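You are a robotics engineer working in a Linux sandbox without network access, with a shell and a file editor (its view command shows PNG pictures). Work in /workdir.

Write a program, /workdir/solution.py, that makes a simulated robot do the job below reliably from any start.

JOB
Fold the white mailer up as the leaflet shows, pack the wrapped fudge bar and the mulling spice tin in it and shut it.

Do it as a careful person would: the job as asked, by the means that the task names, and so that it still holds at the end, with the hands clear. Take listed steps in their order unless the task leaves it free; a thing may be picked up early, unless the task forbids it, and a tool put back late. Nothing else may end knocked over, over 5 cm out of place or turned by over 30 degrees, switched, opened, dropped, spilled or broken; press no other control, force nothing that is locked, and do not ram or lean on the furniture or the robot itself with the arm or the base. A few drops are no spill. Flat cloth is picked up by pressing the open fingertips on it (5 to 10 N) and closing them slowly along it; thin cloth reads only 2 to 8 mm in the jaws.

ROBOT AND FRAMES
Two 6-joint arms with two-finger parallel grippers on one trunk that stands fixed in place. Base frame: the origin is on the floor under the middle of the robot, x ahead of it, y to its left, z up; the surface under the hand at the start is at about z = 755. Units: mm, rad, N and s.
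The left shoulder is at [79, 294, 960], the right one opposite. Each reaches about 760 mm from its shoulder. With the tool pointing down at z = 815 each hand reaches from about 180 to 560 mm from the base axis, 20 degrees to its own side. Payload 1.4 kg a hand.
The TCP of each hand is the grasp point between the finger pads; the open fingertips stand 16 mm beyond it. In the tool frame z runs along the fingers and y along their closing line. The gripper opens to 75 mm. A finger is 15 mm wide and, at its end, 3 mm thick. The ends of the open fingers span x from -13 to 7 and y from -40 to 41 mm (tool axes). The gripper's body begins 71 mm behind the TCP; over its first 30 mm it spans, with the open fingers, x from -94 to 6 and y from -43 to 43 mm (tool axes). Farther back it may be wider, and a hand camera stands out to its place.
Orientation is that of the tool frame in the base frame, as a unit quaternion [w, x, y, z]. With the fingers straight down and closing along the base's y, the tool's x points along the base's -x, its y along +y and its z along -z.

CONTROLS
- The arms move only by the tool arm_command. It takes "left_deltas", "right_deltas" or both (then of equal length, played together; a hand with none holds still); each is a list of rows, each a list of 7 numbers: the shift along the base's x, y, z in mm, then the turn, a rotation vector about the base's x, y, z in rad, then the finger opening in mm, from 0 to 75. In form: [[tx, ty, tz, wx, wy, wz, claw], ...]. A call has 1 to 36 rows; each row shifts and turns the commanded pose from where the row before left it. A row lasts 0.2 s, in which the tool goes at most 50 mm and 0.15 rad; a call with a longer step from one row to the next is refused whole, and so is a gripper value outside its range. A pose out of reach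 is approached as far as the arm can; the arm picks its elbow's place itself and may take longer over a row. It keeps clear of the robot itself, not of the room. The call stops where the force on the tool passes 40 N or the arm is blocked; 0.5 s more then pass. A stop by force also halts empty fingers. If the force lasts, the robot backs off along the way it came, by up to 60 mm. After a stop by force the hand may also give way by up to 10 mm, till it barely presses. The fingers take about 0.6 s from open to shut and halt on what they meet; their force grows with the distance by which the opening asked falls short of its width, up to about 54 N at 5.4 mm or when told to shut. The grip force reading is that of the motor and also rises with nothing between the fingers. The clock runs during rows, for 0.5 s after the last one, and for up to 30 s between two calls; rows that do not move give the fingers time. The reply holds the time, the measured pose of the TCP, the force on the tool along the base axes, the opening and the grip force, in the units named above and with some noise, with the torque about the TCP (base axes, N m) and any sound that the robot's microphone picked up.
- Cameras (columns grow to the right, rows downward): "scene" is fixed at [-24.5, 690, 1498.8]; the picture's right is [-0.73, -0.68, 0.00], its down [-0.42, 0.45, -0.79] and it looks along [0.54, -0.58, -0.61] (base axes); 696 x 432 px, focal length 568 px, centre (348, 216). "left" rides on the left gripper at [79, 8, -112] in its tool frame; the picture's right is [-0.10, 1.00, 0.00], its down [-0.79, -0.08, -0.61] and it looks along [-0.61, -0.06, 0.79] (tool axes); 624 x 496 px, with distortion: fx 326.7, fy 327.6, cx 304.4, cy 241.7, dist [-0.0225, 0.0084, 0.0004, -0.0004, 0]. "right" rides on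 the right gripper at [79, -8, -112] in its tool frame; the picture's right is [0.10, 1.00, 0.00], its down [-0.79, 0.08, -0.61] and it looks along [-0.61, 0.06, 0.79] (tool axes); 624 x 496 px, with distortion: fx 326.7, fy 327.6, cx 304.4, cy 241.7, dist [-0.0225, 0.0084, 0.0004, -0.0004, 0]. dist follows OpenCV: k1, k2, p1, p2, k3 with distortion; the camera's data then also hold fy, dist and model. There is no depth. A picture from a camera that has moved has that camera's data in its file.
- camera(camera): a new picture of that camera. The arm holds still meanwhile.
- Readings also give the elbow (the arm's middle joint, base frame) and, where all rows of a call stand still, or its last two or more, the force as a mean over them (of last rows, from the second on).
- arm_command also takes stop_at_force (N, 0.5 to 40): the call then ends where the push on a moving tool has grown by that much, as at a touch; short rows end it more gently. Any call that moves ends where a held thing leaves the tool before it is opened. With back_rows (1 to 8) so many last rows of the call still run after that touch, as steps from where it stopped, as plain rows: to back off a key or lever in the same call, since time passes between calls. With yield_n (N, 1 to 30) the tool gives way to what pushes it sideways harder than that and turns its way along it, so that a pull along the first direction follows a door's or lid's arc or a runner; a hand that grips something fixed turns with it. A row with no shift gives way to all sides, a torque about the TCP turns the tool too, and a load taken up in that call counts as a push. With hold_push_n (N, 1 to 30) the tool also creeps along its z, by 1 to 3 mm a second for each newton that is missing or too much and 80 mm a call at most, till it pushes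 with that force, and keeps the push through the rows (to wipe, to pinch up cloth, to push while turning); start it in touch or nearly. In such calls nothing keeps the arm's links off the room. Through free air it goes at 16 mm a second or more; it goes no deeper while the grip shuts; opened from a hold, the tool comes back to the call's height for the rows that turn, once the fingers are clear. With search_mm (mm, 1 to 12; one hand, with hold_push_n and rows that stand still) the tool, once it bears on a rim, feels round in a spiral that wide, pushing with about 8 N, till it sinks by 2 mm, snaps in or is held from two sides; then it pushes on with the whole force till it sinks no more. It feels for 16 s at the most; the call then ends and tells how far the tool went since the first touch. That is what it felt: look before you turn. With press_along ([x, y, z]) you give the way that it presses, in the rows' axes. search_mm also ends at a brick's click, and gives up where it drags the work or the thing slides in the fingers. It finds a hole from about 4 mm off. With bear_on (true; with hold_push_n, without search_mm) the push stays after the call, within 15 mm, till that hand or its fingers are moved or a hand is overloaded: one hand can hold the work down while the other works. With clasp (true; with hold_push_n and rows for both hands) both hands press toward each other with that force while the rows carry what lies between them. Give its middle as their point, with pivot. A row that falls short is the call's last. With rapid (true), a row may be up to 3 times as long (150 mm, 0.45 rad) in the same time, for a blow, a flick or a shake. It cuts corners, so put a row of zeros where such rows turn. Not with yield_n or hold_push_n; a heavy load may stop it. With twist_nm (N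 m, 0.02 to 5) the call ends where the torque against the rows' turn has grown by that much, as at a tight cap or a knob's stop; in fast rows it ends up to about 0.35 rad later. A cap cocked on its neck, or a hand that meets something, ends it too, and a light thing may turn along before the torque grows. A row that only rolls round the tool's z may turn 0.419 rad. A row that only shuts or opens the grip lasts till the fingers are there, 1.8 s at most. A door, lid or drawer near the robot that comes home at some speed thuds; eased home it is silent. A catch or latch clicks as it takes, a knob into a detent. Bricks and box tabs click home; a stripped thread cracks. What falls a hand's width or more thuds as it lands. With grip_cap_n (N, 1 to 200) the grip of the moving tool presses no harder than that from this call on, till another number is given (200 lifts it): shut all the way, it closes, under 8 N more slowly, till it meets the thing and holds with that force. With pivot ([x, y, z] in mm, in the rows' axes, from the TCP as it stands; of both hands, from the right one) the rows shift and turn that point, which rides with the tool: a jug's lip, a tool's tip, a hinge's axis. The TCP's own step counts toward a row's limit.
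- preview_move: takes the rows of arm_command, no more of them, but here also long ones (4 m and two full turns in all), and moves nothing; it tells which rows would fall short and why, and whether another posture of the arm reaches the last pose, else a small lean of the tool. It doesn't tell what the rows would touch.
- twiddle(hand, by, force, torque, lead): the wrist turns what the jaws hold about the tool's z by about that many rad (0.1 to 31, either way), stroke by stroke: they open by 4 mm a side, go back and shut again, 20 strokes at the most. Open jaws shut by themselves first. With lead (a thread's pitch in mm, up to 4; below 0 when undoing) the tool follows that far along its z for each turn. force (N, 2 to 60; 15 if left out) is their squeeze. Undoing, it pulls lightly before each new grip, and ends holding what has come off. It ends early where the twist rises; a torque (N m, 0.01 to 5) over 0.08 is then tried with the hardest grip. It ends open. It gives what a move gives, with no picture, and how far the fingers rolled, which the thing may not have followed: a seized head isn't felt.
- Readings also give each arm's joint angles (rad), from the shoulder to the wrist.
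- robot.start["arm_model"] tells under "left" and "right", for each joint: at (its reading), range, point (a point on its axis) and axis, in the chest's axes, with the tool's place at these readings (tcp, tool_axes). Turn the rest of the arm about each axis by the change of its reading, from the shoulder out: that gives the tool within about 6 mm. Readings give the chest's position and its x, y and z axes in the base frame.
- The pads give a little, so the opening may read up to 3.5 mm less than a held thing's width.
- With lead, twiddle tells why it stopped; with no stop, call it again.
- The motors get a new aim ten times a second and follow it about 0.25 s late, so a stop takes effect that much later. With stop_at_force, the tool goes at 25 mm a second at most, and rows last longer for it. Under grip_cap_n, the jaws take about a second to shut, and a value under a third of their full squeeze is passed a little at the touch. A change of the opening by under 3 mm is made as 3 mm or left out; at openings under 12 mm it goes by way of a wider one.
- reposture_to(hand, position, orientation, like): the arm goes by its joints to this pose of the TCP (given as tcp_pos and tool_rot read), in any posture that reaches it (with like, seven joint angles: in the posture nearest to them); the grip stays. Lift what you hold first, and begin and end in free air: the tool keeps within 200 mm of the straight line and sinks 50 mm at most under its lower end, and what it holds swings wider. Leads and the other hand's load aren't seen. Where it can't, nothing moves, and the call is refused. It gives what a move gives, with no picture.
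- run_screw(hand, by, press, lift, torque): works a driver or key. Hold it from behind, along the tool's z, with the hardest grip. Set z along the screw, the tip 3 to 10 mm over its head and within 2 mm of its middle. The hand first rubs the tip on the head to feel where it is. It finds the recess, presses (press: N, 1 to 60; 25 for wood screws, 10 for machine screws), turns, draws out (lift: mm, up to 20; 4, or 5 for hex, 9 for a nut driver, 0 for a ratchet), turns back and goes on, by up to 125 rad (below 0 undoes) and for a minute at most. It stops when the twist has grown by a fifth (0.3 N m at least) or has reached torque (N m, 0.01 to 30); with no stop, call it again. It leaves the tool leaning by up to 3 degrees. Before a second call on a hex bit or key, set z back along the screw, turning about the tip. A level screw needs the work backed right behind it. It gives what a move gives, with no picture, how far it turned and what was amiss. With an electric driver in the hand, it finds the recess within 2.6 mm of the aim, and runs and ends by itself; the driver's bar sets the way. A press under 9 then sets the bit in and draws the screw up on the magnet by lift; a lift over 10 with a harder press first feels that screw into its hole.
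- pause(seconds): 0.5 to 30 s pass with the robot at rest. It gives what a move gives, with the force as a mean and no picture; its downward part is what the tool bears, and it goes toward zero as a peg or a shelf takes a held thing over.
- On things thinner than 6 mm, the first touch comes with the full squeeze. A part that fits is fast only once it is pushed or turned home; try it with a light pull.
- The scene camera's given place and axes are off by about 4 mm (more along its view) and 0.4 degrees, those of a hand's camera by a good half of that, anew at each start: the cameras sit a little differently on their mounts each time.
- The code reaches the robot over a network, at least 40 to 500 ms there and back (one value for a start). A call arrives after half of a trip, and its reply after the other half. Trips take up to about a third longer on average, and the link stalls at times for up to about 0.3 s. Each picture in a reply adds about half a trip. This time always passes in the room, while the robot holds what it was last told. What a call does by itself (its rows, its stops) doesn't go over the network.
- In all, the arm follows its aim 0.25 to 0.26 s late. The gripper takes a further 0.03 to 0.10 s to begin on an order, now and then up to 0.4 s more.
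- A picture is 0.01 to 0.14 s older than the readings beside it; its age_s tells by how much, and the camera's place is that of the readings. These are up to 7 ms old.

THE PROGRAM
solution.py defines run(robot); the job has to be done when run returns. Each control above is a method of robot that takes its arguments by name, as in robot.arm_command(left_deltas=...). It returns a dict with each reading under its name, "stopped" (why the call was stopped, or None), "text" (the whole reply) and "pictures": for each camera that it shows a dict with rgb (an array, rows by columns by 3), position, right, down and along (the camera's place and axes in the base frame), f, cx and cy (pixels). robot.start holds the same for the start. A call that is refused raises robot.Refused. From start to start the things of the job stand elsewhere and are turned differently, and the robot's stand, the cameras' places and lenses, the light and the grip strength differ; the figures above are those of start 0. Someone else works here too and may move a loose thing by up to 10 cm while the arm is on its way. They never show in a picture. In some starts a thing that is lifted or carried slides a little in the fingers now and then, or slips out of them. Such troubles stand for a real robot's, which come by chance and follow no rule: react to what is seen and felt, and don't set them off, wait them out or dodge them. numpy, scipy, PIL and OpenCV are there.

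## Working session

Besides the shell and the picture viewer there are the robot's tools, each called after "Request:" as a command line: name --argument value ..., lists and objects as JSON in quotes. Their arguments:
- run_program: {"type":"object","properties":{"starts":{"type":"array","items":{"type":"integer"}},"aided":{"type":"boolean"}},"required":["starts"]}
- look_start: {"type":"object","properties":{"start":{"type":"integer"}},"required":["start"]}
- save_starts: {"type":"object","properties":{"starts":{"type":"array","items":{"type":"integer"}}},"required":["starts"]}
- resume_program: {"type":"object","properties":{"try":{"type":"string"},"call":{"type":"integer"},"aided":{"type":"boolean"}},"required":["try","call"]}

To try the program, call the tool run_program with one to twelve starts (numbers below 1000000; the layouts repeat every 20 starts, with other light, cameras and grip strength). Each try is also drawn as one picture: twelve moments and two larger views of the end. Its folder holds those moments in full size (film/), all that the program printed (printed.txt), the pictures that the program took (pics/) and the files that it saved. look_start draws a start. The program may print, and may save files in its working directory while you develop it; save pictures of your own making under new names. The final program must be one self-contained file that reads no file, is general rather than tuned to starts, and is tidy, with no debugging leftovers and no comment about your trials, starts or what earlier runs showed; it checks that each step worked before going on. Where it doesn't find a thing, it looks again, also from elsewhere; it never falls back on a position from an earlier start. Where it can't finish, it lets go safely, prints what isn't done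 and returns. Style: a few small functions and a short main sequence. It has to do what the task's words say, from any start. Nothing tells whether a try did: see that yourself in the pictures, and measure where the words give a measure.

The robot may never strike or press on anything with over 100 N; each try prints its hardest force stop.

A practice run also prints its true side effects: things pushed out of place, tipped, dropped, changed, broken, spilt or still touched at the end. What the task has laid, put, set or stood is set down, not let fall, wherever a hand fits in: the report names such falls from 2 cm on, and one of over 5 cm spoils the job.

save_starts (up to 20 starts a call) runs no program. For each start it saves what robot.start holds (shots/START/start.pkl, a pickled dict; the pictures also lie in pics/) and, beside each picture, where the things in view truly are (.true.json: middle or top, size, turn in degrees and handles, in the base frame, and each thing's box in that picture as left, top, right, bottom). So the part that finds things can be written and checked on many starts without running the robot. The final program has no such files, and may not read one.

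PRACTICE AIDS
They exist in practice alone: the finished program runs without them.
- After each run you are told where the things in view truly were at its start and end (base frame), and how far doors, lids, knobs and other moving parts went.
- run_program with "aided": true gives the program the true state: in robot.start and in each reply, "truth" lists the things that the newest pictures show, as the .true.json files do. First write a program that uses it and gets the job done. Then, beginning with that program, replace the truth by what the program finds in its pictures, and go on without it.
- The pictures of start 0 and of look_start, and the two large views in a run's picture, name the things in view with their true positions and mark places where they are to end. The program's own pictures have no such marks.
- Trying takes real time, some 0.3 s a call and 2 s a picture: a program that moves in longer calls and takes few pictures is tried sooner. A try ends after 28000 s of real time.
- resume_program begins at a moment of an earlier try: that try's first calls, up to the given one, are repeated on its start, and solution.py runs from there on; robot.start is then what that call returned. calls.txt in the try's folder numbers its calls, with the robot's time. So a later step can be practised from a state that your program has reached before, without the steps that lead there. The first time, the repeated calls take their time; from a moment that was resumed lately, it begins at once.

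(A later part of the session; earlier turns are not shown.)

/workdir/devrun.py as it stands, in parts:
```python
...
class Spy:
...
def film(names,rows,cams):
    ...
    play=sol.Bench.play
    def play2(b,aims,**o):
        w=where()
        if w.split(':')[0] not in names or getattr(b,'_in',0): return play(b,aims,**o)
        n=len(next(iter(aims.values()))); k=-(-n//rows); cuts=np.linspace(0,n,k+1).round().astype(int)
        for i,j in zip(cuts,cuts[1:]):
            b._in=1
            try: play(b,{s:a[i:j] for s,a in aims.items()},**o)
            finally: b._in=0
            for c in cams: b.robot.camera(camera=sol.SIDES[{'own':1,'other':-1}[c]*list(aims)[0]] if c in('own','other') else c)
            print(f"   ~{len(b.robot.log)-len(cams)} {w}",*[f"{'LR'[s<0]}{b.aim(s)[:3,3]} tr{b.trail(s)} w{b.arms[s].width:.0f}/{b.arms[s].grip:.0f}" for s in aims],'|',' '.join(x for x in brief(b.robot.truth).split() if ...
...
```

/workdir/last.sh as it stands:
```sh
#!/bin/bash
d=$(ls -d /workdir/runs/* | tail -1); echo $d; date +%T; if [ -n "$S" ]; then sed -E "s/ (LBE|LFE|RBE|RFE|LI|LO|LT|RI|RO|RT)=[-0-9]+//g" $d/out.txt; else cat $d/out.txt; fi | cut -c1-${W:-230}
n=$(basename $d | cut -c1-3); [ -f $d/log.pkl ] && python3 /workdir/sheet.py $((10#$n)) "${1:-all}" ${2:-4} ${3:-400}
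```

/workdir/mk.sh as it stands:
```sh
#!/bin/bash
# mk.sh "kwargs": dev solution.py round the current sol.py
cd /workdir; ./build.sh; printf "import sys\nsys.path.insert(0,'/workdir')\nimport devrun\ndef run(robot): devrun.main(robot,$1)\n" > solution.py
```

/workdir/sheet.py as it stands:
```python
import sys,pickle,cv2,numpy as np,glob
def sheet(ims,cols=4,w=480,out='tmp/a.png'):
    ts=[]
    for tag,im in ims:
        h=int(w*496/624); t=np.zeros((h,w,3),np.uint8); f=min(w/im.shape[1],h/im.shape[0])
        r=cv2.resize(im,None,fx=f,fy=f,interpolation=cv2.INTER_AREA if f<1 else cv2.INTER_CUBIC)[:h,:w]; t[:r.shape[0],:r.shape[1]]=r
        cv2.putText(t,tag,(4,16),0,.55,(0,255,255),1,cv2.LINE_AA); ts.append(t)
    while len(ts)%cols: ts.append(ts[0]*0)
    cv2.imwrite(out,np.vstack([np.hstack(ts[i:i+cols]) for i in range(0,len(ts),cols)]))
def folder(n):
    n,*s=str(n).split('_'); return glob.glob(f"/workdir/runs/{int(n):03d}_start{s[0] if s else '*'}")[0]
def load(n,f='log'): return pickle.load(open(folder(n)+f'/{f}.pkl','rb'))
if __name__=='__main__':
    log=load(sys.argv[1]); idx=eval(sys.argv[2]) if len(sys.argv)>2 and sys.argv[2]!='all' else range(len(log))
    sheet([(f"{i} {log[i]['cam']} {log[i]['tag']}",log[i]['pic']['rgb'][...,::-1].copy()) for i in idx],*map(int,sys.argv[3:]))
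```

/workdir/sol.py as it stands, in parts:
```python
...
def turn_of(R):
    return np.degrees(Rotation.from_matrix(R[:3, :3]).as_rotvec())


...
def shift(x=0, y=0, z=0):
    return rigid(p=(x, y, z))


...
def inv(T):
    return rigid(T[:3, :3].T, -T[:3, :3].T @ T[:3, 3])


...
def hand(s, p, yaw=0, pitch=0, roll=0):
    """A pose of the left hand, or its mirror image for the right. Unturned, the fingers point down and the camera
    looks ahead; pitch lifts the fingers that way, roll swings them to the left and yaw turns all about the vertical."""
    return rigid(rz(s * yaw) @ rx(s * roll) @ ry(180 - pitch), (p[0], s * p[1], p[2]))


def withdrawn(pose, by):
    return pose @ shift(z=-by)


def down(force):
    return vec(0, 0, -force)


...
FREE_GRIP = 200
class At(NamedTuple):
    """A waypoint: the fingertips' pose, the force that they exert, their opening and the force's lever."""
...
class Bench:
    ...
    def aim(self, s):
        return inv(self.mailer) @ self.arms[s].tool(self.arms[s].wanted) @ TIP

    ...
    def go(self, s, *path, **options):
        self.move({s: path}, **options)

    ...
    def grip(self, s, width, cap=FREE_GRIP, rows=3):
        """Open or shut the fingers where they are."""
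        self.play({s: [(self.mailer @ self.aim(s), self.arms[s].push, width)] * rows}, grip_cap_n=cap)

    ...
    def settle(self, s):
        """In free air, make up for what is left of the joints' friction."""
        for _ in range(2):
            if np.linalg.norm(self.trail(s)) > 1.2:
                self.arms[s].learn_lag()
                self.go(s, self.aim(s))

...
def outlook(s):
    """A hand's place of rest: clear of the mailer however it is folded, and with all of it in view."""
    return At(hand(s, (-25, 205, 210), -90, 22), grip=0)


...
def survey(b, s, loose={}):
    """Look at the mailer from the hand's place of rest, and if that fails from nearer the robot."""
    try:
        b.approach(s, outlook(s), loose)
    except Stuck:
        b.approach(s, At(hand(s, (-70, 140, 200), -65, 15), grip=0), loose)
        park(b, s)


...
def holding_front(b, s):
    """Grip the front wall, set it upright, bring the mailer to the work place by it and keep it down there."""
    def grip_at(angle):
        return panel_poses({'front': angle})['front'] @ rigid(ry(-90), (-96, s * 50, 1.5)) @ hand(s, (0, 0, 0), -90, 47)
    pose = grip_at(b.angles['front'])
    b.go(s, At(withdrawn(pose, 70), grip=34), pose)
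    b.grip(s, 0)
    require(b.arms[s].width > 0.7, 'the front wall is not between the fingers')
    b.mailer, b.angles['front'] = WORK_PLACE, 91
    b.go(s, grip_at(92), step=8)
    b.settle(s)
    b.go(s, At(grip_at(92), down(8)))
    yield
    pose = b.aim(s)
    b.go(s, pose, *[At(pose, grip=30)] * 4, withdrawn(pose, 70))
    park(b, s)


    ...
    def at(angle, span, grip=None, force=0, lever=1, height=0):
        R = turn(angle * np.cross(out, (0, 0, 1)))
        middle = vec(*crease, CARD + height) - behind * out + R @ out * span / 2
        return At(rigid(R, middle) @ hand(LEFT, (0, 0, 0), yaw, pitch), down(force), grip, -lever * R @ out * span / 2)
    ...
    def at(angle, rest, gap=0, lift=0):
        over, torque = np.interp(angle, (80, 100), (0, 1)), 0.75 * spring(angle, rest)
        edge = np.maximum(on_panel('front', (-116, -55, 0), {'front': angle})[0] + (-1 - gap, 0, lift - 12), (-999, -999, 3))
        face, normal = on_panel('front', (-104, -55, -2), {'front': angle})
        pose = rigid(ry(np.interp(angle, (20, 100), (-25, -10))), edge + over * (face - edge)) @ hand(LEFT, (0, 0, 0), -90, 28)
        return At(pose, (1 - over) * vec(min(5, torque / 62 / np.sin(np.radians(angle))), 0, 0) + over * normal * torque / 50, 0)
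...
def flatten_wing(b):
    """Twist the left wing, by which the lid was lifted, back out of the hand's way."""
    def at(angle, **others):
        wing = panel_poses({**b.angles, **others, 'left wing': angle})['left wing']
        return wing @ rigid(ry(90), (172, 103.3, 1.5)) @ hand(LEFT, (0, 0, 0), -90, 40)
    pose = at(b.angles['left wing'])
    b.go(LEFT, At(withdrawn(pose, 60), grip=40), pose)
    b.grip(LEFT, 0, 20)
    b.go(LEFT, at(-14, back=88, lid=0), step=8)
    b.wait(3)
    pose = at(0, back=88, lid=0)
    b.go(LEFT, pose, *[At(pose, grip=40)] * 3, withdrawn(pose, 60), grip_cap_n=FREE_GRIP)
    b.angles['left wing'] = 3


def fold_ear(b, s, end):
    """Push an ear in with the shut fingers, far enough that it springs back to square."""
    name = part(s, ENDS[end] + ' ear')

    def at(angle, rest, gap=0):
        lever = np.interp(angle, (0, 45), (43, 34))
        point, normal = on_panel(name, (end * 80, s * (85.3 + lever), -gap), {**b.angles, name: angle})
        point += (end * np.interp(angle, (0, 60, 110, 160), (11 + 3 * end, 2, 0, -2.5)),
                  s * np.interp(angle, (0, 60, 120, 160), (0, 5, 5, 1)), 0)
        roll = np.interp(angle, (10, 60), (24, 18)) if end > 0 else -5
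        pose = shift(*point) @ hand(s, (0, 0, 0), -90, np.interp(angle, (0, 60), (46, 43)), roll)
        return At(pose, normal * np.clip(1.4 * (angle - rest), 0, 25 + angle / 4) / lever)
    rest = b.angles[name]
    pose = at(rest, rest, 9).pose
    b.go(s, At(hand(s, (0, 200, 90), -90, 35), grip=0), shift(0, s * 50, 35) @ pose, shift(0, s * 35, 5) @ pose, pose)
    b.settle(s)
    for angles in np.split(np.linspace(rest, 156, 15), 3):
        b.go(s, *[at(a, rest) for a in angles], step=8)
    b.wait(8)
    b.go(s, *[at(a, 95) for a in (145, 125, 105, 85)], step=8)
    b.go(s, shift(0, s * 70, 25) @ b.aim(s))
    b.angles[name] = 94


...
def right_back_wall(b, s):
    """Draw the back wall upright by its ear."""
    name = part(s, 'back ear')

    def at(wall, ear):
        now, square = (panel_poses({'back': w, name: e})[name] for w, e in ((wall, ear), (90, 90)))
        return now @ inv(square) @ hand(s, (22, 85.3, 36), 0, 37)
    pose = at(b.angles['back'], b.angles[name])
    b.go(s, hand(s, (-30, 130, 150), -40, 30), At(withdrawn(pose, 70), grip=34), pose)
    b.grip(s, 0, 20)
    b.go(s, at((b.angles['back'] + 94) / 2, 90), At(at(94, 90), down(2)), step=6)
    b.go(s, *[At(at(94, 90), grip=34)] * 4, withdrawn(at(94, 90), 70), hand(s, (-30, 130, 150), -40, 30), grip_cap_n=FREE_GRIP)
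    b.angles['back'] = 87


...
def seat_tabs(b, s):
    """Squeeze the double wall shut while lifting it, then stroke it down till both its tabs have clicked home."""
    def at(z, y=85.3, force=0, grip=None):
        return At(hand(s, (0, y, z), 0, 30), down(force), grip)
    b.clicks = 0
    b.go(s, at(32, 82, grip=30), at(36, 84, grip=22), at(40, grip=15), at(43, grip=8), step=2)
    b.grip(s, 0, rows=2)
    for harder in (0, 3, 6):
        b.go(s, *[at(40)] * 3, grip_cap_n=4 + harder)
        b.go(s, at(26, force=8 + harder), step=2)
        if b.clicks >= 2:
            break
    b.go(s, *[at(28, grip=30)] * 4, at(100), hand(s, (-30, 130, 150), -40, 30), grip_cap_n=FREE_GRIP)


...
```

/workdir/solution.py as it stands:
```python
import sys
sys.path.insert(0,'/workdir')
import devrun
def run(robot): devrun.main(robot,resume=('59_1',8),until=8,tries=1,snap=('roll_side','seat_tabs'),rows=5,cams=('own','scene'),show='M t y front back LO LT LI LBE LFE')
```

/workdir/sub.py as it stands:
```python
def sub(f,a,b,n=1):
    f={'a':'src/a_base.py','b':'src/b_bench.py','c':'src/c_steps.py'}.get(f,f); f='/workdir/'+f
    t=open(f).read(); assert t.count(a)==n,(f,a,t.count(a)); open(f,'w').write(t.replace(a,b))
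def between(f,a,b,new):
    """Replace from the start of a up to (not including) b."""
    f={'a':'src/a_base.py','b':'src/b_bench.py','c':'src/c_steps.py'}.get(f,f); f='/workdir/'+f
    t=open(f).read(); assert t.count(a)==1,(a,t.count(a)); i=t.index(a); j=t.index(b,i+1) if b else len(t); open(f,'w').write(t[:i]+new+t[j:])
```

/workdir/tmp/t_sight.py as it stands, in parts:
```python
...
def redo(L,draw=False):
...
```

```bash
cd /workdir && python3 - <<'E'
from sub import *
sub('b',"hand(s, (-25, 205, 210), -90, 22), grip=0)","hand(s, (-10, 215, 205), -90, 17), grip=75)")
sub('b',"hand(s, (-70, 140, 200), -65, 15), grip=0)","hand(s, (-70, 140, 200), -65, 15), grip=75)")
sub('c',"""WORK_PLACE, 91
    b.go(s, grip_at(92), step=8)
    b.settle(s)
    b.go(s, At(grip_at(92), down(8)))""","""WORK_PLACE, 88
    b.go(s, grip_at(88), step=8)
    b.settle(s)
    b.go(s, At(grip_at(88), down(8)))""")
between('c',"    b.go(s, at((b.angles['back'] + 94)","    b.angles['back'] = 87",'''    b.go(s, at((b.angles['back'] + 91) / 2, 90), At(at(91, 90), down(2)), step=6)
    b.go(s, *[At(at(91, 90), grip=34)] * 4, withdrawn(at(91, 90), 70), hand(s, (-30, 130, 150), -40, 30), grip_cap_n=FREE_GRIP)
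''')
between('c',"    b.go(s, at(32, 82, grip=30)","    b.go(s, *[at(28, grip=30)]",'''    b.go(s, at(32, 82, grip=30), at(36, 84, grip=22), step=2)
    for squeeze in (4, 8, 3, 10):
        b.go(s, *[at(36, grip=15)] * 2, at(40), at(43, grip=8), step=2, grip_cap_n=FREE_GRIP)
        b.grip(s, 0, rows=2)
        b.go(s, *[at(40)] * 3, grip_cap_n=squeeze)
        b.go(s, at(26, force=4 + 1.5 * squeeze), step=2)
        if b.clicks >= 2:
            break
''')
sub('c',"np.linspace(rest, 156, 15)","np.linspace(rest, 145 + 4 * end, 15)")
sub('c',"for a in (145, 125, 105, 85)], step=8)\n    b.go(s, shift(0, s * 70, 25) @ b.aim(s))\n    b.angles[name] = 94","for a in (135, 120, 100, 80)], step=8)\n    b.go(s, shift(0, s * 70, 25) @ b.aim(s))\n    b.angles[name] = 89")
sub('c',"b.angles['left wing'] = 3","b.angles['left wing'] = 0")
sub('devrun.py',"    def play2(b,aims,**o):","    def play2(b,aims,**o):\n        if not SHOW_ALL and b.robot.n==-1: pass")
sub('devrun.py',"\n        if not SHOW_ALL and b.robot.n==-1: pass","")
E
./mk.sh "resume=('59_1',8),tries=1,snap=('seat_tabs',),rows=12,cams=('scene',),show='M front back LO LT LI RO RT RI'"
```

```text
(no output)
```

Request:
resume_program --try "059_start1" --call 214 --aided true

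```text
start 1: the program ran to its end; ended at 533 s after 51 calls; force stops 0; side effects: none; picture: runs/061_start1/film.png
truly, at the start (base frame, mm): white mailer middle [325.0, 80.0, 756.0], turned -90.0 degrees; wrapped fudge bar middle [493.0, 380.0, 764.0], turned 13.0 degrees; white mailer inside top [329.0, 80.0, 758.0], turned -90.0 degrees; mulling spice tin middle [490.0, -304.0, 764.0], turned -168.0 degrees; white mailer left inner wall middle [325.0, 266.0, 756.0], turned to 0.0 degrees (shut 90.0, open 0.0); white mailer left wall top middle [325.0, 233.0, 756.0], turned to 0.0 degrees (shut 90.0, open 0.0); white mailer right inner wall middle [325.0, -106.0, 756.0], turned to 0.0 degrees (shut 90.0, open 0.0); white mailer left front ear middle [242.0, 189.0, 756.0], turned to -0.0 degrees (shut 90.0, open 0.0); white mailer left outer wall middle [325.0, 199.0, 756.0], turned to -0.0 degrees (shut 90.0, open 0.0); white mailer right wall top middle [325.0, -73.0, 756.0], turned to 0.0 degrees (shut 90.0, open 0.0); white mailer left back ear middle [408.0, 189.0, 756.0], turned to 0.0 degrees (shut 90.0, open 0.0); white mailer right outer wall middle [325.0, -39.0, 756.0], turned to -0.0 degrees (shut 90.0, open 0.0)
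truly, at the end (base frame, mm): white mailer middle [428.0, -23.0, 757.0], turned -92.0 degrees; wrapped fudge bar middle [493.0, 380.0, 764.0], turned 13.0 degrees; white mailer inside top [432.0, -23.0, 758.0], turned -92.0 degrees; mulling spice tin middle [490.0, -304.0, 764.0], turned -168.0 degrees; white mailer right lid wing middle [481.0, -124.0, 870.0], turned to -1.3 degrees (shut 90.0, open 0.0); white mailer tuck flap middle [485.0, -25.0, 949.0], turned to 0.3 degrees (shut 90.0, open 0.0); white mailer lid middle [484.0, -24.0, 870.0], turned to -0.2 degrees (shut 90.0, open 0.0); white mailer left lid wing middle [488.0, 75.0, 870.0], turned to -2.3 degrees (shut 90.0, open 0.0); white mailer right back ear middle [456.0, -107.0, 786.0], turned to 94.1 degrees (shut 90.0, open 0.0); white mailer right front ear middle [395.0, -102.0, 786.0], turned to 101.8 degrees (shut 90.0, open 0.0); white mailer left wall top middle [430.0, 62.0, 818.0], turned to 83.4 degrees (shut 90.0, open 0.0); white mailer right wall top middle [423.0, -176.0, 757.0], turned to 0.7 degrees (shut 90.0, open 0.0); white mailer right outer wall middle [424.0, -142.0, 757.0], turned to -0.0 degrees (shut 90.0, open 0.0); white mailer right inner wall middle [422.0, -209.0, 757.0], turned to 0.7 degrees (shut 90.0, open 0.0); white mailer left outer wall middle [431.0, 66.0, 787.0], turned to 89.6 degrees (shut 90.0, open 0.0); white mailer left front ear middle [400.0, 63.0, 786.0], turned to 90.0 degrees (shut 90.0, open 0.0)
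truly, parts that move: white mailer left inner wall turns from 90 (shut) to 0 (open) degrees: 0 at the start, 0 to 109.5 on the way, 95.9 at the end; white mailer left wall top turns from 90 (shut) to 0 (open) degrees: 0 at the start, 0 to 97.9 on the way, 83.4 at the end; white mailer right inner wall turns from 90 (shut) to 0 (open) degrees: 0 at the start, 0 to 0.7 on the way, 0.7 at the end; white mailer left front ear turns from 90 (shut) to 0 (open) degrees: -0 at the start, -0 to 100.1 on the way, 90 at the end; white mailer left outer wall turns from 90 (shut) to 0 (open) degrees: -0 at the start, -0 to 90.4 on the way, 89.6 at the end; white mailer right wall top turns from 90 (shut) to 0 (open) degrees: 0 at the start, -0.5 to 0.7 on the way, 0.7 at the end; white mailer left back ear turns from 90 (shut) to 0 (open) degrees: 0 at the start, 0 to 91.5 on the way, 89.6 at the end; white mailer right outer wall turns from 90 (shut) to 0 (open) degrees: -0 at the start, -0 to 7.8 on the way, -0 at the end
FAILED 9 lock the right side wall
```

```bash
cd /workdir && ./last.sh "range(len(log)-3,len(log))" 3 520 | sed 's/seat_tabs/st/'
```

```text
/workdir/runs/061_start1
01:21:58
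STEP 8 lock the left side wall call 214 t441 real0
 #0 216 lock_side:1061 R 377/441 M391,17,6 d-1,-1 err0,0,1 h6 front=69/72 back=69/71
 #1 224 lock_side:1063 L 259/381 M386,-1,1 d1,-1 err6,4,1 h3 front=85/89 back=70/72
 #2 230 lock_side:1066 L 208/351 M386,-1,1 d1,0 err6,4,1 h3 front=85/89 back=85/88
  STOP 238 st:1049 stopped in row 5 (left hand): the held thing left the tool; the commanded pose is now the 
   ~3 st:1049 L[-0. 84. 36.] tr[-1.  4. -3.] w22/22 | M383,-4,4 back=88 front=90 LI=63 LO=89 LT=98 RO=1
   ~4 st:1051 L[-0. 85. 43.] tr[-1. -0. -1.] w9/8 | M383,-3,5 back=87 front=90 LI=110 LO=90 LT=69 RO=1
   ~5 st:1052 L[-0. 85. 43.] tr[-0. -2. -1.] w9/0 | M382,-2,5 back=87 front=89 LI=104 LO=90 LT=76 RO=1
   ~6 st:1053 L[-0. 85. 40.] tr[ 0. -1. -2.] w9/0 | M383,-2,4 back=87 front=89 LI=104 LO=90 LT=76 RO=1
  TEXT 247 st:1054 heard: click, click
   ~7 st:1054 L[-0. 85. 26.] tr[ 4. -1.  4.] w10/0 | M380,-4,1 back=88 front=88 LI=98 LO=90 LT=82 RO=1
   ~8 st:1057 L[-0. 85. 52.] tr[-2. -4. -4.] w30/30 | M380,-4,1 back=88 front=88 LI=96 LO=90 LT=83 RO=1
   ~9 st:1057 L[-30. 130. 150.] tr[-0. -6. -3.] w30/30 | M380,-4,1 back=88 front=88 LO=90 LT=83 RO=1
STEP 9 lock the right side wall call 255 t518 real191
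 #10 257 lock_side:1061 L 175/341 M402,26,2 d16,27 err-4,4,2 h4 front=89/88 back=86/89
 #11 259 lock_side:1061 L 178/309 M409,29,1 d7,3 err3,7,1 h4 front=85/88 back=88/89
Trouble: the front wall is not between the fingers
END FAILED 9 lock the right side wall 265 M428,-23,1 y-2 t0 back=89 front=90 LFE=90 LO=90 LT=83 LW=-2 RBE=94 RFE=102 RI=1 RT=1 RW=-1
```

View /workdir/tmp/a.png

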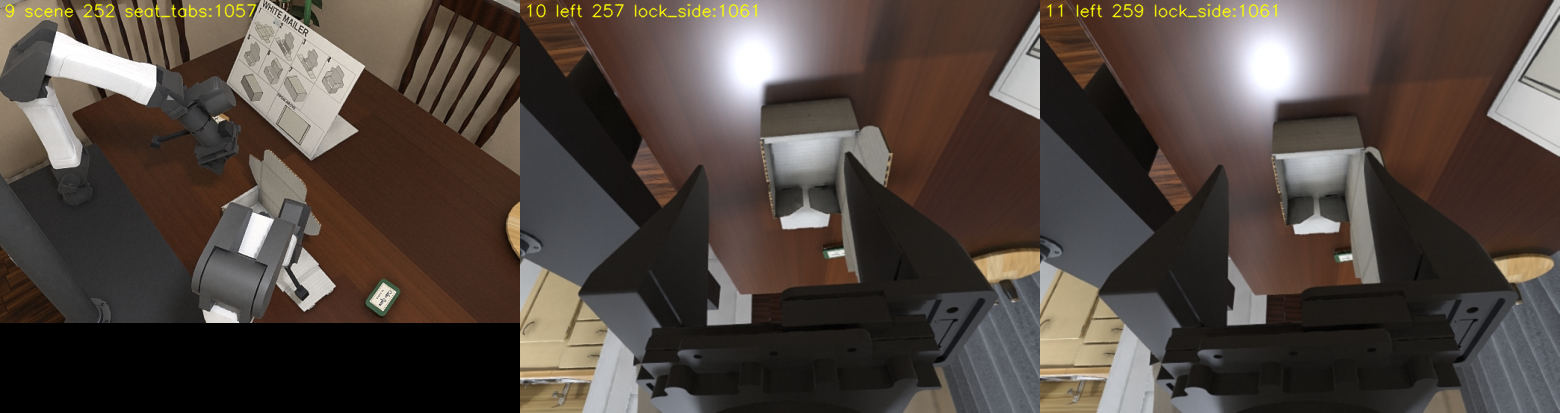

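```bash
cd /workdir/tmp && python3 - <<'E'
from t_sight import *
for c in load(61,'calls'):
    r=c['reply']
    if c['n'] in(237,238,239,253,254,255): print(c['n'],c['at'],r['right_tcp_pos'],r['right_wrist_force'],r['stopped'])
print([l for c in load('59_1','calls') if c['n']==115 for l in c['reply']['text'].split('\n')[:2]])
log=load(61); ims=[]
for i in(2,10,11):
    t,im=redo(log[i],True); print(t); ims.append(cv2.resize(im[150:620,520:920] if i>2 else im[:587,460:960],(520,611)))
cv2.imwrite('a.png',np.hstack(ims))
E
```

```text
237 roll_side:1041 [330.6, -56.9, 803.9] [0.9, -1.6, 10.8] None
238 seat_tabs:1049 [331.2, -56.0, 805.2] [0.2, 0.2, -0.7] stopped in row 5 (left hand): the held thing left the tool; the commanded pose is now the measured one
239 seat_tabs:1049 [332.6, -53.9, 806.6] [0.0, 0.0, -0.5] None
253 lock_side:1069 [331.0, -55.0, 805.3] [-0.2, 0.2, -0.1] None
254 holding_front:806 [355.1, -86.1, 880.5] [0.2, 0.7, -1.4] None
255 holding_front:807 [403.6, -192.6, 997.8] [-0.1, -0.9, -0.1] None
['time_s: 205.6', 'left_tcp_pos: [247.7, -64.9, 787.9]']
230 lock_side:1066 L 208/351 err6,4,0.6 h3 front=85/89 back=85/88 1.1s
257 lock_side:1061 L 175/341 err-4,4,1.7 h4 front=89/88 back=86/89 1.1s
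259 lock_side:1061 L 178/309 err3,7,0.5 h4 front=85/88 back=88/89 1.1s
```

View /workdir/tmp/a.png

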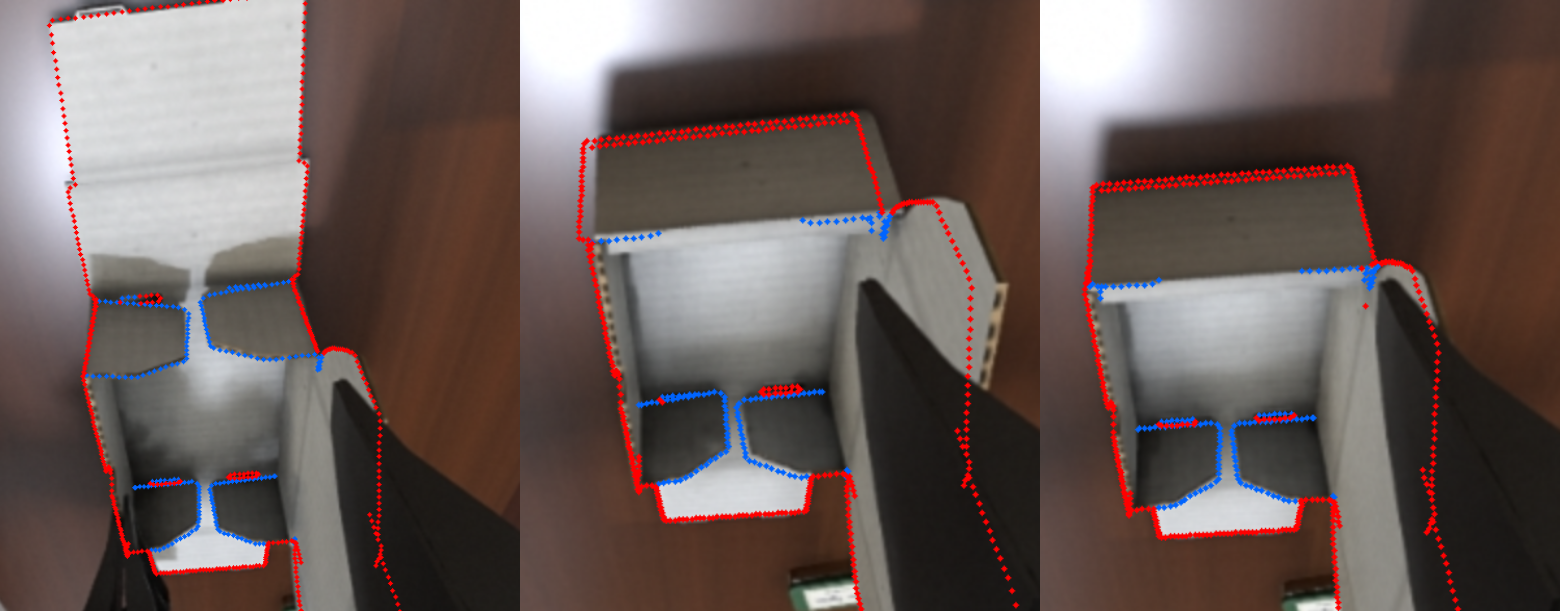

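```bash
cd /workdir/tmp && python3 - <<'E'
from off import *
for run in('59_1','59_5'):
    for c in load(run,'calls'):
        r=c['reply']
        if c['at'].startswith('peel') and c['n']<118 and 838<=int(c['at'][5:])<=843:
            print(run,c['n'],c['at'],'tr',(c['aim'][1]-c['tips'][1])[:3,3],'rot',turn_of(c['aim'][1]@inv(c['tips'][1])).round(),'w',r['left_width'],r['left_finger_force'],np.round(r['left_wrist_force']))
for c in load('59_1','calls'):
    if c['n']==115: print([l for l in c['reply']['text'].split('\n') if 'body' in l])
E
cd ..; grep -h "pp(b" runs/03[0-9]_start1/solution.py | sort | uniq -c | cut -c1-200
```

```text
59_1 46 peel:838 tr [-0.4 -0.4 -3.6] rot [-1. -0.  0.] w 74.9 0.1 [ 1. -0.  9.]
59_1 47 peel:839 tr [ 6.1 -8.1  2.9] rot [-2. -1.  0.] w 65.0 0.8 [ 0. -1. 23.]
59_1 48 peel:840 tr [ 5.7 -7.   2.2] rot [-2. -2.  0.] w 58.3 9.8 [ 0.  1. 23.]
59_1 49 peel:842 tr [ 2.9 -3.7  1.9] rot [-1. -1. -0.] w 56.9 2.5 [-0.  2. 22.]
59_1 50 peel:842 tr [ 2.  -2.5  2. ] rot [-0. -1. -0.] w 55.0 0.0 [-1.  3. 22.]
59_1 51 peel:843 tr [ 1.9 -2.4  1.9] rot [-0. -1.  0.] w 55.0 0.1 [-1.  2. 22.]
59_1 102 peel:838 tr [ 0.3  1.7 -4.1] rot [ 0. -0.  0.] w 74.5 0.2 [-0.  2.  7.]
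59_1 103 peel:839 tr [ 7.9  1.2 -0.6] rot [ 0. -2.  0.] w 66.4 0.0 [ 1. -1. 20.]
59_1 104 peel:840 tr [ 7.9  1.2 -0.7] rot [ 0. -2.  0.] w 59.9 6.7 [ 0. -1. 20.]
59_1 105 peel:842 tr [ 6.1 -0.4  0.6] rot [-0. -1.  0.] w 59.2 3.5 [-3. -0. 16.]
59_1 106 peel:842 tr [ 3.9 -0.8  1.4] rot [-1. -1.  0.] w 56.6 0.0 [-0. -2. 17.]
59_1 107 peel:843 tr [ 3.9 -0.8  1.4] rot [-1. -1.  0.] w 56.6 0.0 [-1. -1. 16.]
59_5 62 peel:838 tr [-1.  -1.7 -1.8] rot [-0.  0.  0.] w 74.6 0.1 [-1. -0.  6.]
59_5 63 peel:839 tr [ 4.8 -9.4  5. ] rot [-2. -1.  0.] w 64.8 0.1 [ 0.  1. 22.]
59_5 64 peel:840 tr [ 5.2 -8.4  4.9] rot [-2. -1. -0.] w 58.1 12.4 [-0.  1. 22.]
59_5 65 peel:842 tr [ 3.  -4.6  4.3] rot [-1. -1. -0.] w 56.6 5.1 [-1.  2. 20.]
59_5 66 peel:842 tr [ 1.2 -2.6  5.7] rot [-0. -0. -0.] w 54.9 0.1 [-1.  3. 21.]
59_5 67 peel:843 tr [ 1.2 -2.5  5.7] rot [-0. -0. -0.] w 54.9 0.0 [-1.  2. 21.]
59_5 106 peel:838 tr [-0.1  0.9 -3.2] rot [0. 0. 0.] w 75.0 0.0 [ 1. -0.  8.]
59_5 107 peel:839 tr [7.7 0.1 0.3] rot [ 0. -2. -0.] w 66.5 0.0 [ 2. -1. 18.]
59_5 108 peel:840 tr [ 8.1 -0.2  0.5] rot [-0. -3.  0.] w 59.3 10.4 [-1.  0. 19.]
59_5 109 peel:842 tr [ 6.4 -1.1  2.8] rot [-1. -0.  1.] w 58.5 6.5 [-4. -0. 18.]
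59_5 110 peel:842 tr [13.3 -2.9 -3.8] rot [-2.  1.  0.] w 57.1 0.0 [ 1. -0.  1.]
59_5 111 peel:842 tr [ 5.5 -1.   4.4] rot [0. 3. 2.] w 56.3 0.0 [ 2. -4. 14.]
59_5 112 peel:843 tr [ 5.8 -1.   4.5] rot [0. 3. 2.] w 56.3 0.0 [ 0. -2. 13.]
["left hand out of reach, approached as far as the arm can: row 2 (row 2: the arm would meet the robot's body; short by 7.0 mm and 0.0 rad)"]
      2     pp(b,1,(-54,50),(-1,0),62,-90,10,press=18,back=6); mark(b,'peeled')
      1     pp(b,1,-76,85.3,137); mark(b,'ear')
```

```bash
cd /workdir; wc -l src/*.py sol.py devrun.py; cat src/b_bench.py
```

```text
   544 src/a_base.py
   218 src/b_bench.py
   594 src/c_steps.py
  1356 sol.py
    80 devrun.py
  2792 total


# ---------------------------------------------------------------- moving and looking

WORK_PLACE = shift(385, 0, TABLE)
FREE_GRIP = 200


class At(NamedTuple):
    """A waypoint: the fingertips' pose, the force that they exert, their opening and the force's lever."""
    pose: np.ndarray
    force: tuple = (0, 0, 0)
    grip: float = None
    lever: tuple = (0, 0, 0)


class Bench:
    """Both arms, and what is known of the mailer: its place in the room and the angles of its creases."""

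    def __init__(self, robot):
        self.robot = robot
        self.arms = {s: Arm(s, robot.start) for s in SIDES}
        self.mailer = WORK_PLACE
        self.angles = dict.fromkeys(PANELS, 0.0)
        self.last_seen = {}
        self.clicks = 0

    def tips(self, s):
        return inv(self.mailer) @ self.arms[s].tool(self.arms[s].q) @ TIP

    def aim(self, s):
        return inv(self.mailer) @ self.arms[s].tool(self.arms[s].wanted) @ TIP

    def trail(self, s):
        return (self.aim(s) - self.tips(s))[:3, 3]

    def go(self, s, *path, **options):
        self.move({s: path}, **options)

    def move(self, paths, step=30, **options):
        """Take the hands through their waypoints (or bare poses) together, by at most step in a row."""
        aims = {s: [(self.mailer @ self.aim(s), self.arms[s].push, self.arms[s].grip)] for s in paths}
        for k in range(max(map(len, paths.values()))):
            legs = {s: (aims[s][-1], self.in_room(path[k], aims[s][-1][2]) if k < len(path) else aims[s][-1])
                    for s, path in paths.items()}
            n = max(row_count(*leg, step) for leg in legs.values())
            for s, ((A, a, _), (B, b, grip)) in legs.items():
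                aims[s] += [(blend(A, B, f), a + f * (b - a), grip) for f in np.arange(1, n + 1) / n]
        self.play({s: rows[1:] for s, rows in aims.items()}, **options)

    def in_room(self, at, grip):
        at = at if isinstance(at, At) else At(at)
        push = vec(at.force, np.cross(at.lever, at.force)) @ self.mailer[:3, :3].T
        return self.mailer @ at.pose, push, grip if at.grip is None else at.grip

    def play(self, aims, **options):
        """Send the aims as rows. Card that gives way between the fingers ends a call early: go on from there."""
        arms = {s: copy.copy(self.arms[s]) for s in aims}
        rows = {arm.name + '_deltas': [arm.row(*aim) for aim in aims[s][:36]] for s, arm in arms.items()}
        reply = self.robot.arm_command(**rows, **options)
        self.arms.update(arms)
        self.hear(reply)
        stop, done = reply['stopped'], 36
        if stop or 'out of reach' in reply['text']:
            for arm in arms.values():
                arm.restart()
        if stop:
            require('left the tool' in stop, stop)
            done = min(int(re.search(r'row (\d+)', stop)[1]), max(map(len, aims.values())) - 1)
        rest = {s: rows[done:] for s, rows in aims.items()}
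        if all(rest.values()):
            self.play(rest, **options)

    def hear(self, reply):
        for arm in self.arms.values():
            arm.read(reply)
        self.clicks += sum(sounds.count('click') for sounds in re.findall(r'heard: (.*)', reply['text']))

    def grip(self, s, width, cap=FREE_GRIP, rows=3):
        """Open or shut the fingers where they are."""
        self.play({s: [(self.mailer @ self.aim(s), self.arms[s].push, width)] * rows}, grip_cap_n=cap)

    def wait(self, seconds):
        self.hear(self.robot.pause(seconds=seconds))

    def settle(self, s):
        """In free air, make up for what is left of the joints' friction."""
        for _ in range(2):
            if np.linalg.norm(self.trail(s)) > 1.2:
                self.arms[s].learn_lag()
                self.go(s, self.aim(s))

    def look(self, camera):
        """A picture from a hand's camera, or with camera None from the fixed one; the hands are masked in it."""
        name = SIDES.get(camera, 'scene')
        view = View(self.robot.camera(camera=name)['pictures'][name])
        if camera:
            arm = self.arms[camera]
            arm.q = arm.solve(view.pose @ inv(CAMERA_MOUNT[camera]), arm.q)
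            view.pose = arm.tool(arm.q) @ arm.mount
        for s, arm in self.arms.items():
            for hull in arm.hand_parts():
                view.hide(apply(inv(view.pose), hull), 5 if s == camera else 8)
        return view

    def sight(self, s, loose):
        """Measure the mailer's place and its loose creases (name: low, high) with a hand's camera. Gives the picture."""
        view, arm = self.look(s), self.arms[s]
        for span in (16, 120):
            camera = search_place(view, inv(self.mailer) @ view.pose, self.angles, span)[1]
            angles = search_angles(view, camera, self.angles, loose)
            camera, angles, matches, count = fit_mailer(view, camera, angles, loose, vec(4, 4, 3, 1, 1, 2), (8, 5, 3, 2))
            if matches > max(30, 0.4 * count):
                break
        else:
            raise Stuck('the mailer is not in sight')
        seen, tips = view.pose @ inv(camera), (self.mailer @ self.tips(s))[:3, 3]
        R = rz(yaw_of(seen))
        x, y, z = tips - R @ apply(inv(seen), tips)
        self.mailer, self.angles, arm.bias = rigid(R, (x, y, TABLE)), angles, arm.bias + (0, 0, TABLE - z)
        view.pose = self.mailer @ camera
        return view

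    def approach(self, s, at, loose={}):
        """Go to a waypoint and look from there, once more if the mailer turns out to lie elsewhere."""
        for _ in range(3):
            expected = self.mailer
            self.go(s, at)
            view = self.sight(s, loose)
            if distance(self.mailer, expected) < 15:
                return view
        raise Stuck('the mailer does not stay in place')


def row_count(start, end, step):
    (A, a, _), (B, b, _) = start, end
    needs = distance(A, B) / step, np.linalg.norm(turn_of(B @ inv(A))) / 6.3, np.linalg.norm(b[0] - a[0]) / 3
    return int(np.ceil(max(*needs, 0.5)))


def outlook(s):
    """A hand's place of rest: clear of the mailer however it is folded, and with all of it in view."""
    return At(hand(s, (-10, 215, 205), -90, 17), grip=75)


def park(b, *hands):
    b.move({s: [outlook(s)] for s in hands}, step=45)


def survey(b, s, loose={}):
    """Look at the mailer from the hand's place of rest, and if that fails from nearer the robot."""
    try:
        b.approach(s, outlook(s), loose)
    except Stuck:
        b.approach(s, At(hand(s, (-70, 140, 200), -65, 15), grip=75), loose)
        park(b, s)


def let_go(b):
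    """Open both hands a little, draw them back the way they point and park them."""
    for s in sorted(SIDES, key=lambda s: b.arms[s].push[0, 2], reverse=True):
        with suppress(Stuck, b.robot.Refused):
            pose = b.tips(s)
            if pose[2, 3] < 170:
                b.go(s, *[At(pose, grip=min(75, b.arms[s].width + 12))] * 3, grip_cap_n=FREE_GRIP)
                b.go(s, withdrawn(pose, 70), step=10)
        with suppress(Stuck, b.robot.Refused):
            park(b, s)


# ---------------------------------------------------------------- finding the mailer

def calibrate(b, sightings):
    """Fit the arms' errors and the mailer's place to camera poses seen against the blank; gives the typical miss."""
    guess = b.mailer

    def misses(x):
        b.mailer, out = shift(*30 * x[18:20]) @ guess @ rigid(rz(30 * x[20])), [x]
        for arm, errors in zip(b.arms.values(), x[:18].reshape(2, 9)):
            arm.offsets, arm.bias = errors[:6] * JOINT_ERROR, errors[6:] * 7
        for s, q, camera in sightings:
            told, seen = b.arms[s].tool(q) @ TIP, b.mailer @ camera @ inv(b.arms[s].mount) @ TIP
            out += [(seen - told)[:3, 3], turn_of(seen @ inv(told)) / 0.35]
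        return np.concatenate(out)
    x = least_squares(misses, np.zeros(21), loss='soft_l1', f_scale=1.5).x
    return np.sqrt(np.mean(misses(x)[21:] ** 2))


def sight_blank(b, s, pose, first):
    """The joint readings at a pose over the flat blank, and the camera's true pose there."""
    b.go(s, At(pose, grip=75), step=45)
    b.settle(s)
    view, arm = b.look(s), b.arms[s]
    if first:
        arm.mount = fit_mount(view, arm)
    camera = search_place(view, inv(b.mailer) @ view.pose, b.angles, 56)[1]
    camera, _, matches, count = fit_mailer(view, camera, b.angles, {}, vec(15, 15, 15, 4, 4, 4), (24, 16, 10, 6, 3, 2))
    require(matches > max(30, 0.4 * count), 'the flat mailer is not in sight')
    return s, arm.q, camera


def find_mailer(b):
    """Find the flat blank, and learn from views of it how far the arms' readings are off."""
    for camera in (None, LEFT, RIGHT):
        view = b.look(camera)
        support, pose = search_place(view, inv(WORK_PLACE) @ view.pose, b.angles, 200)
        if support > 60:
            break
    require(support > 60, 'the flat mailer is not in sight')
    b.mailer = view.pose @ inv(pose)
    park(b, LEFT, RIGHT)
    sightings = []
    for s in SIDES:
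        poses = (hand(s, (-50, 40, 95), -25, 12), hand(s, (40, 60, 50), -20, 10, -25), hand(s, (0, 110, 70), -80, 15),
                 hand(s, (-20, 150, 60), -90, 30))
        sightings += [sight_blank(b, s, pose, pose is poses[0]) for pose in poses]
        park(b, s)
    require(calibrate(b, sightings) < 3, 'the views of the mailer do not agree')
```

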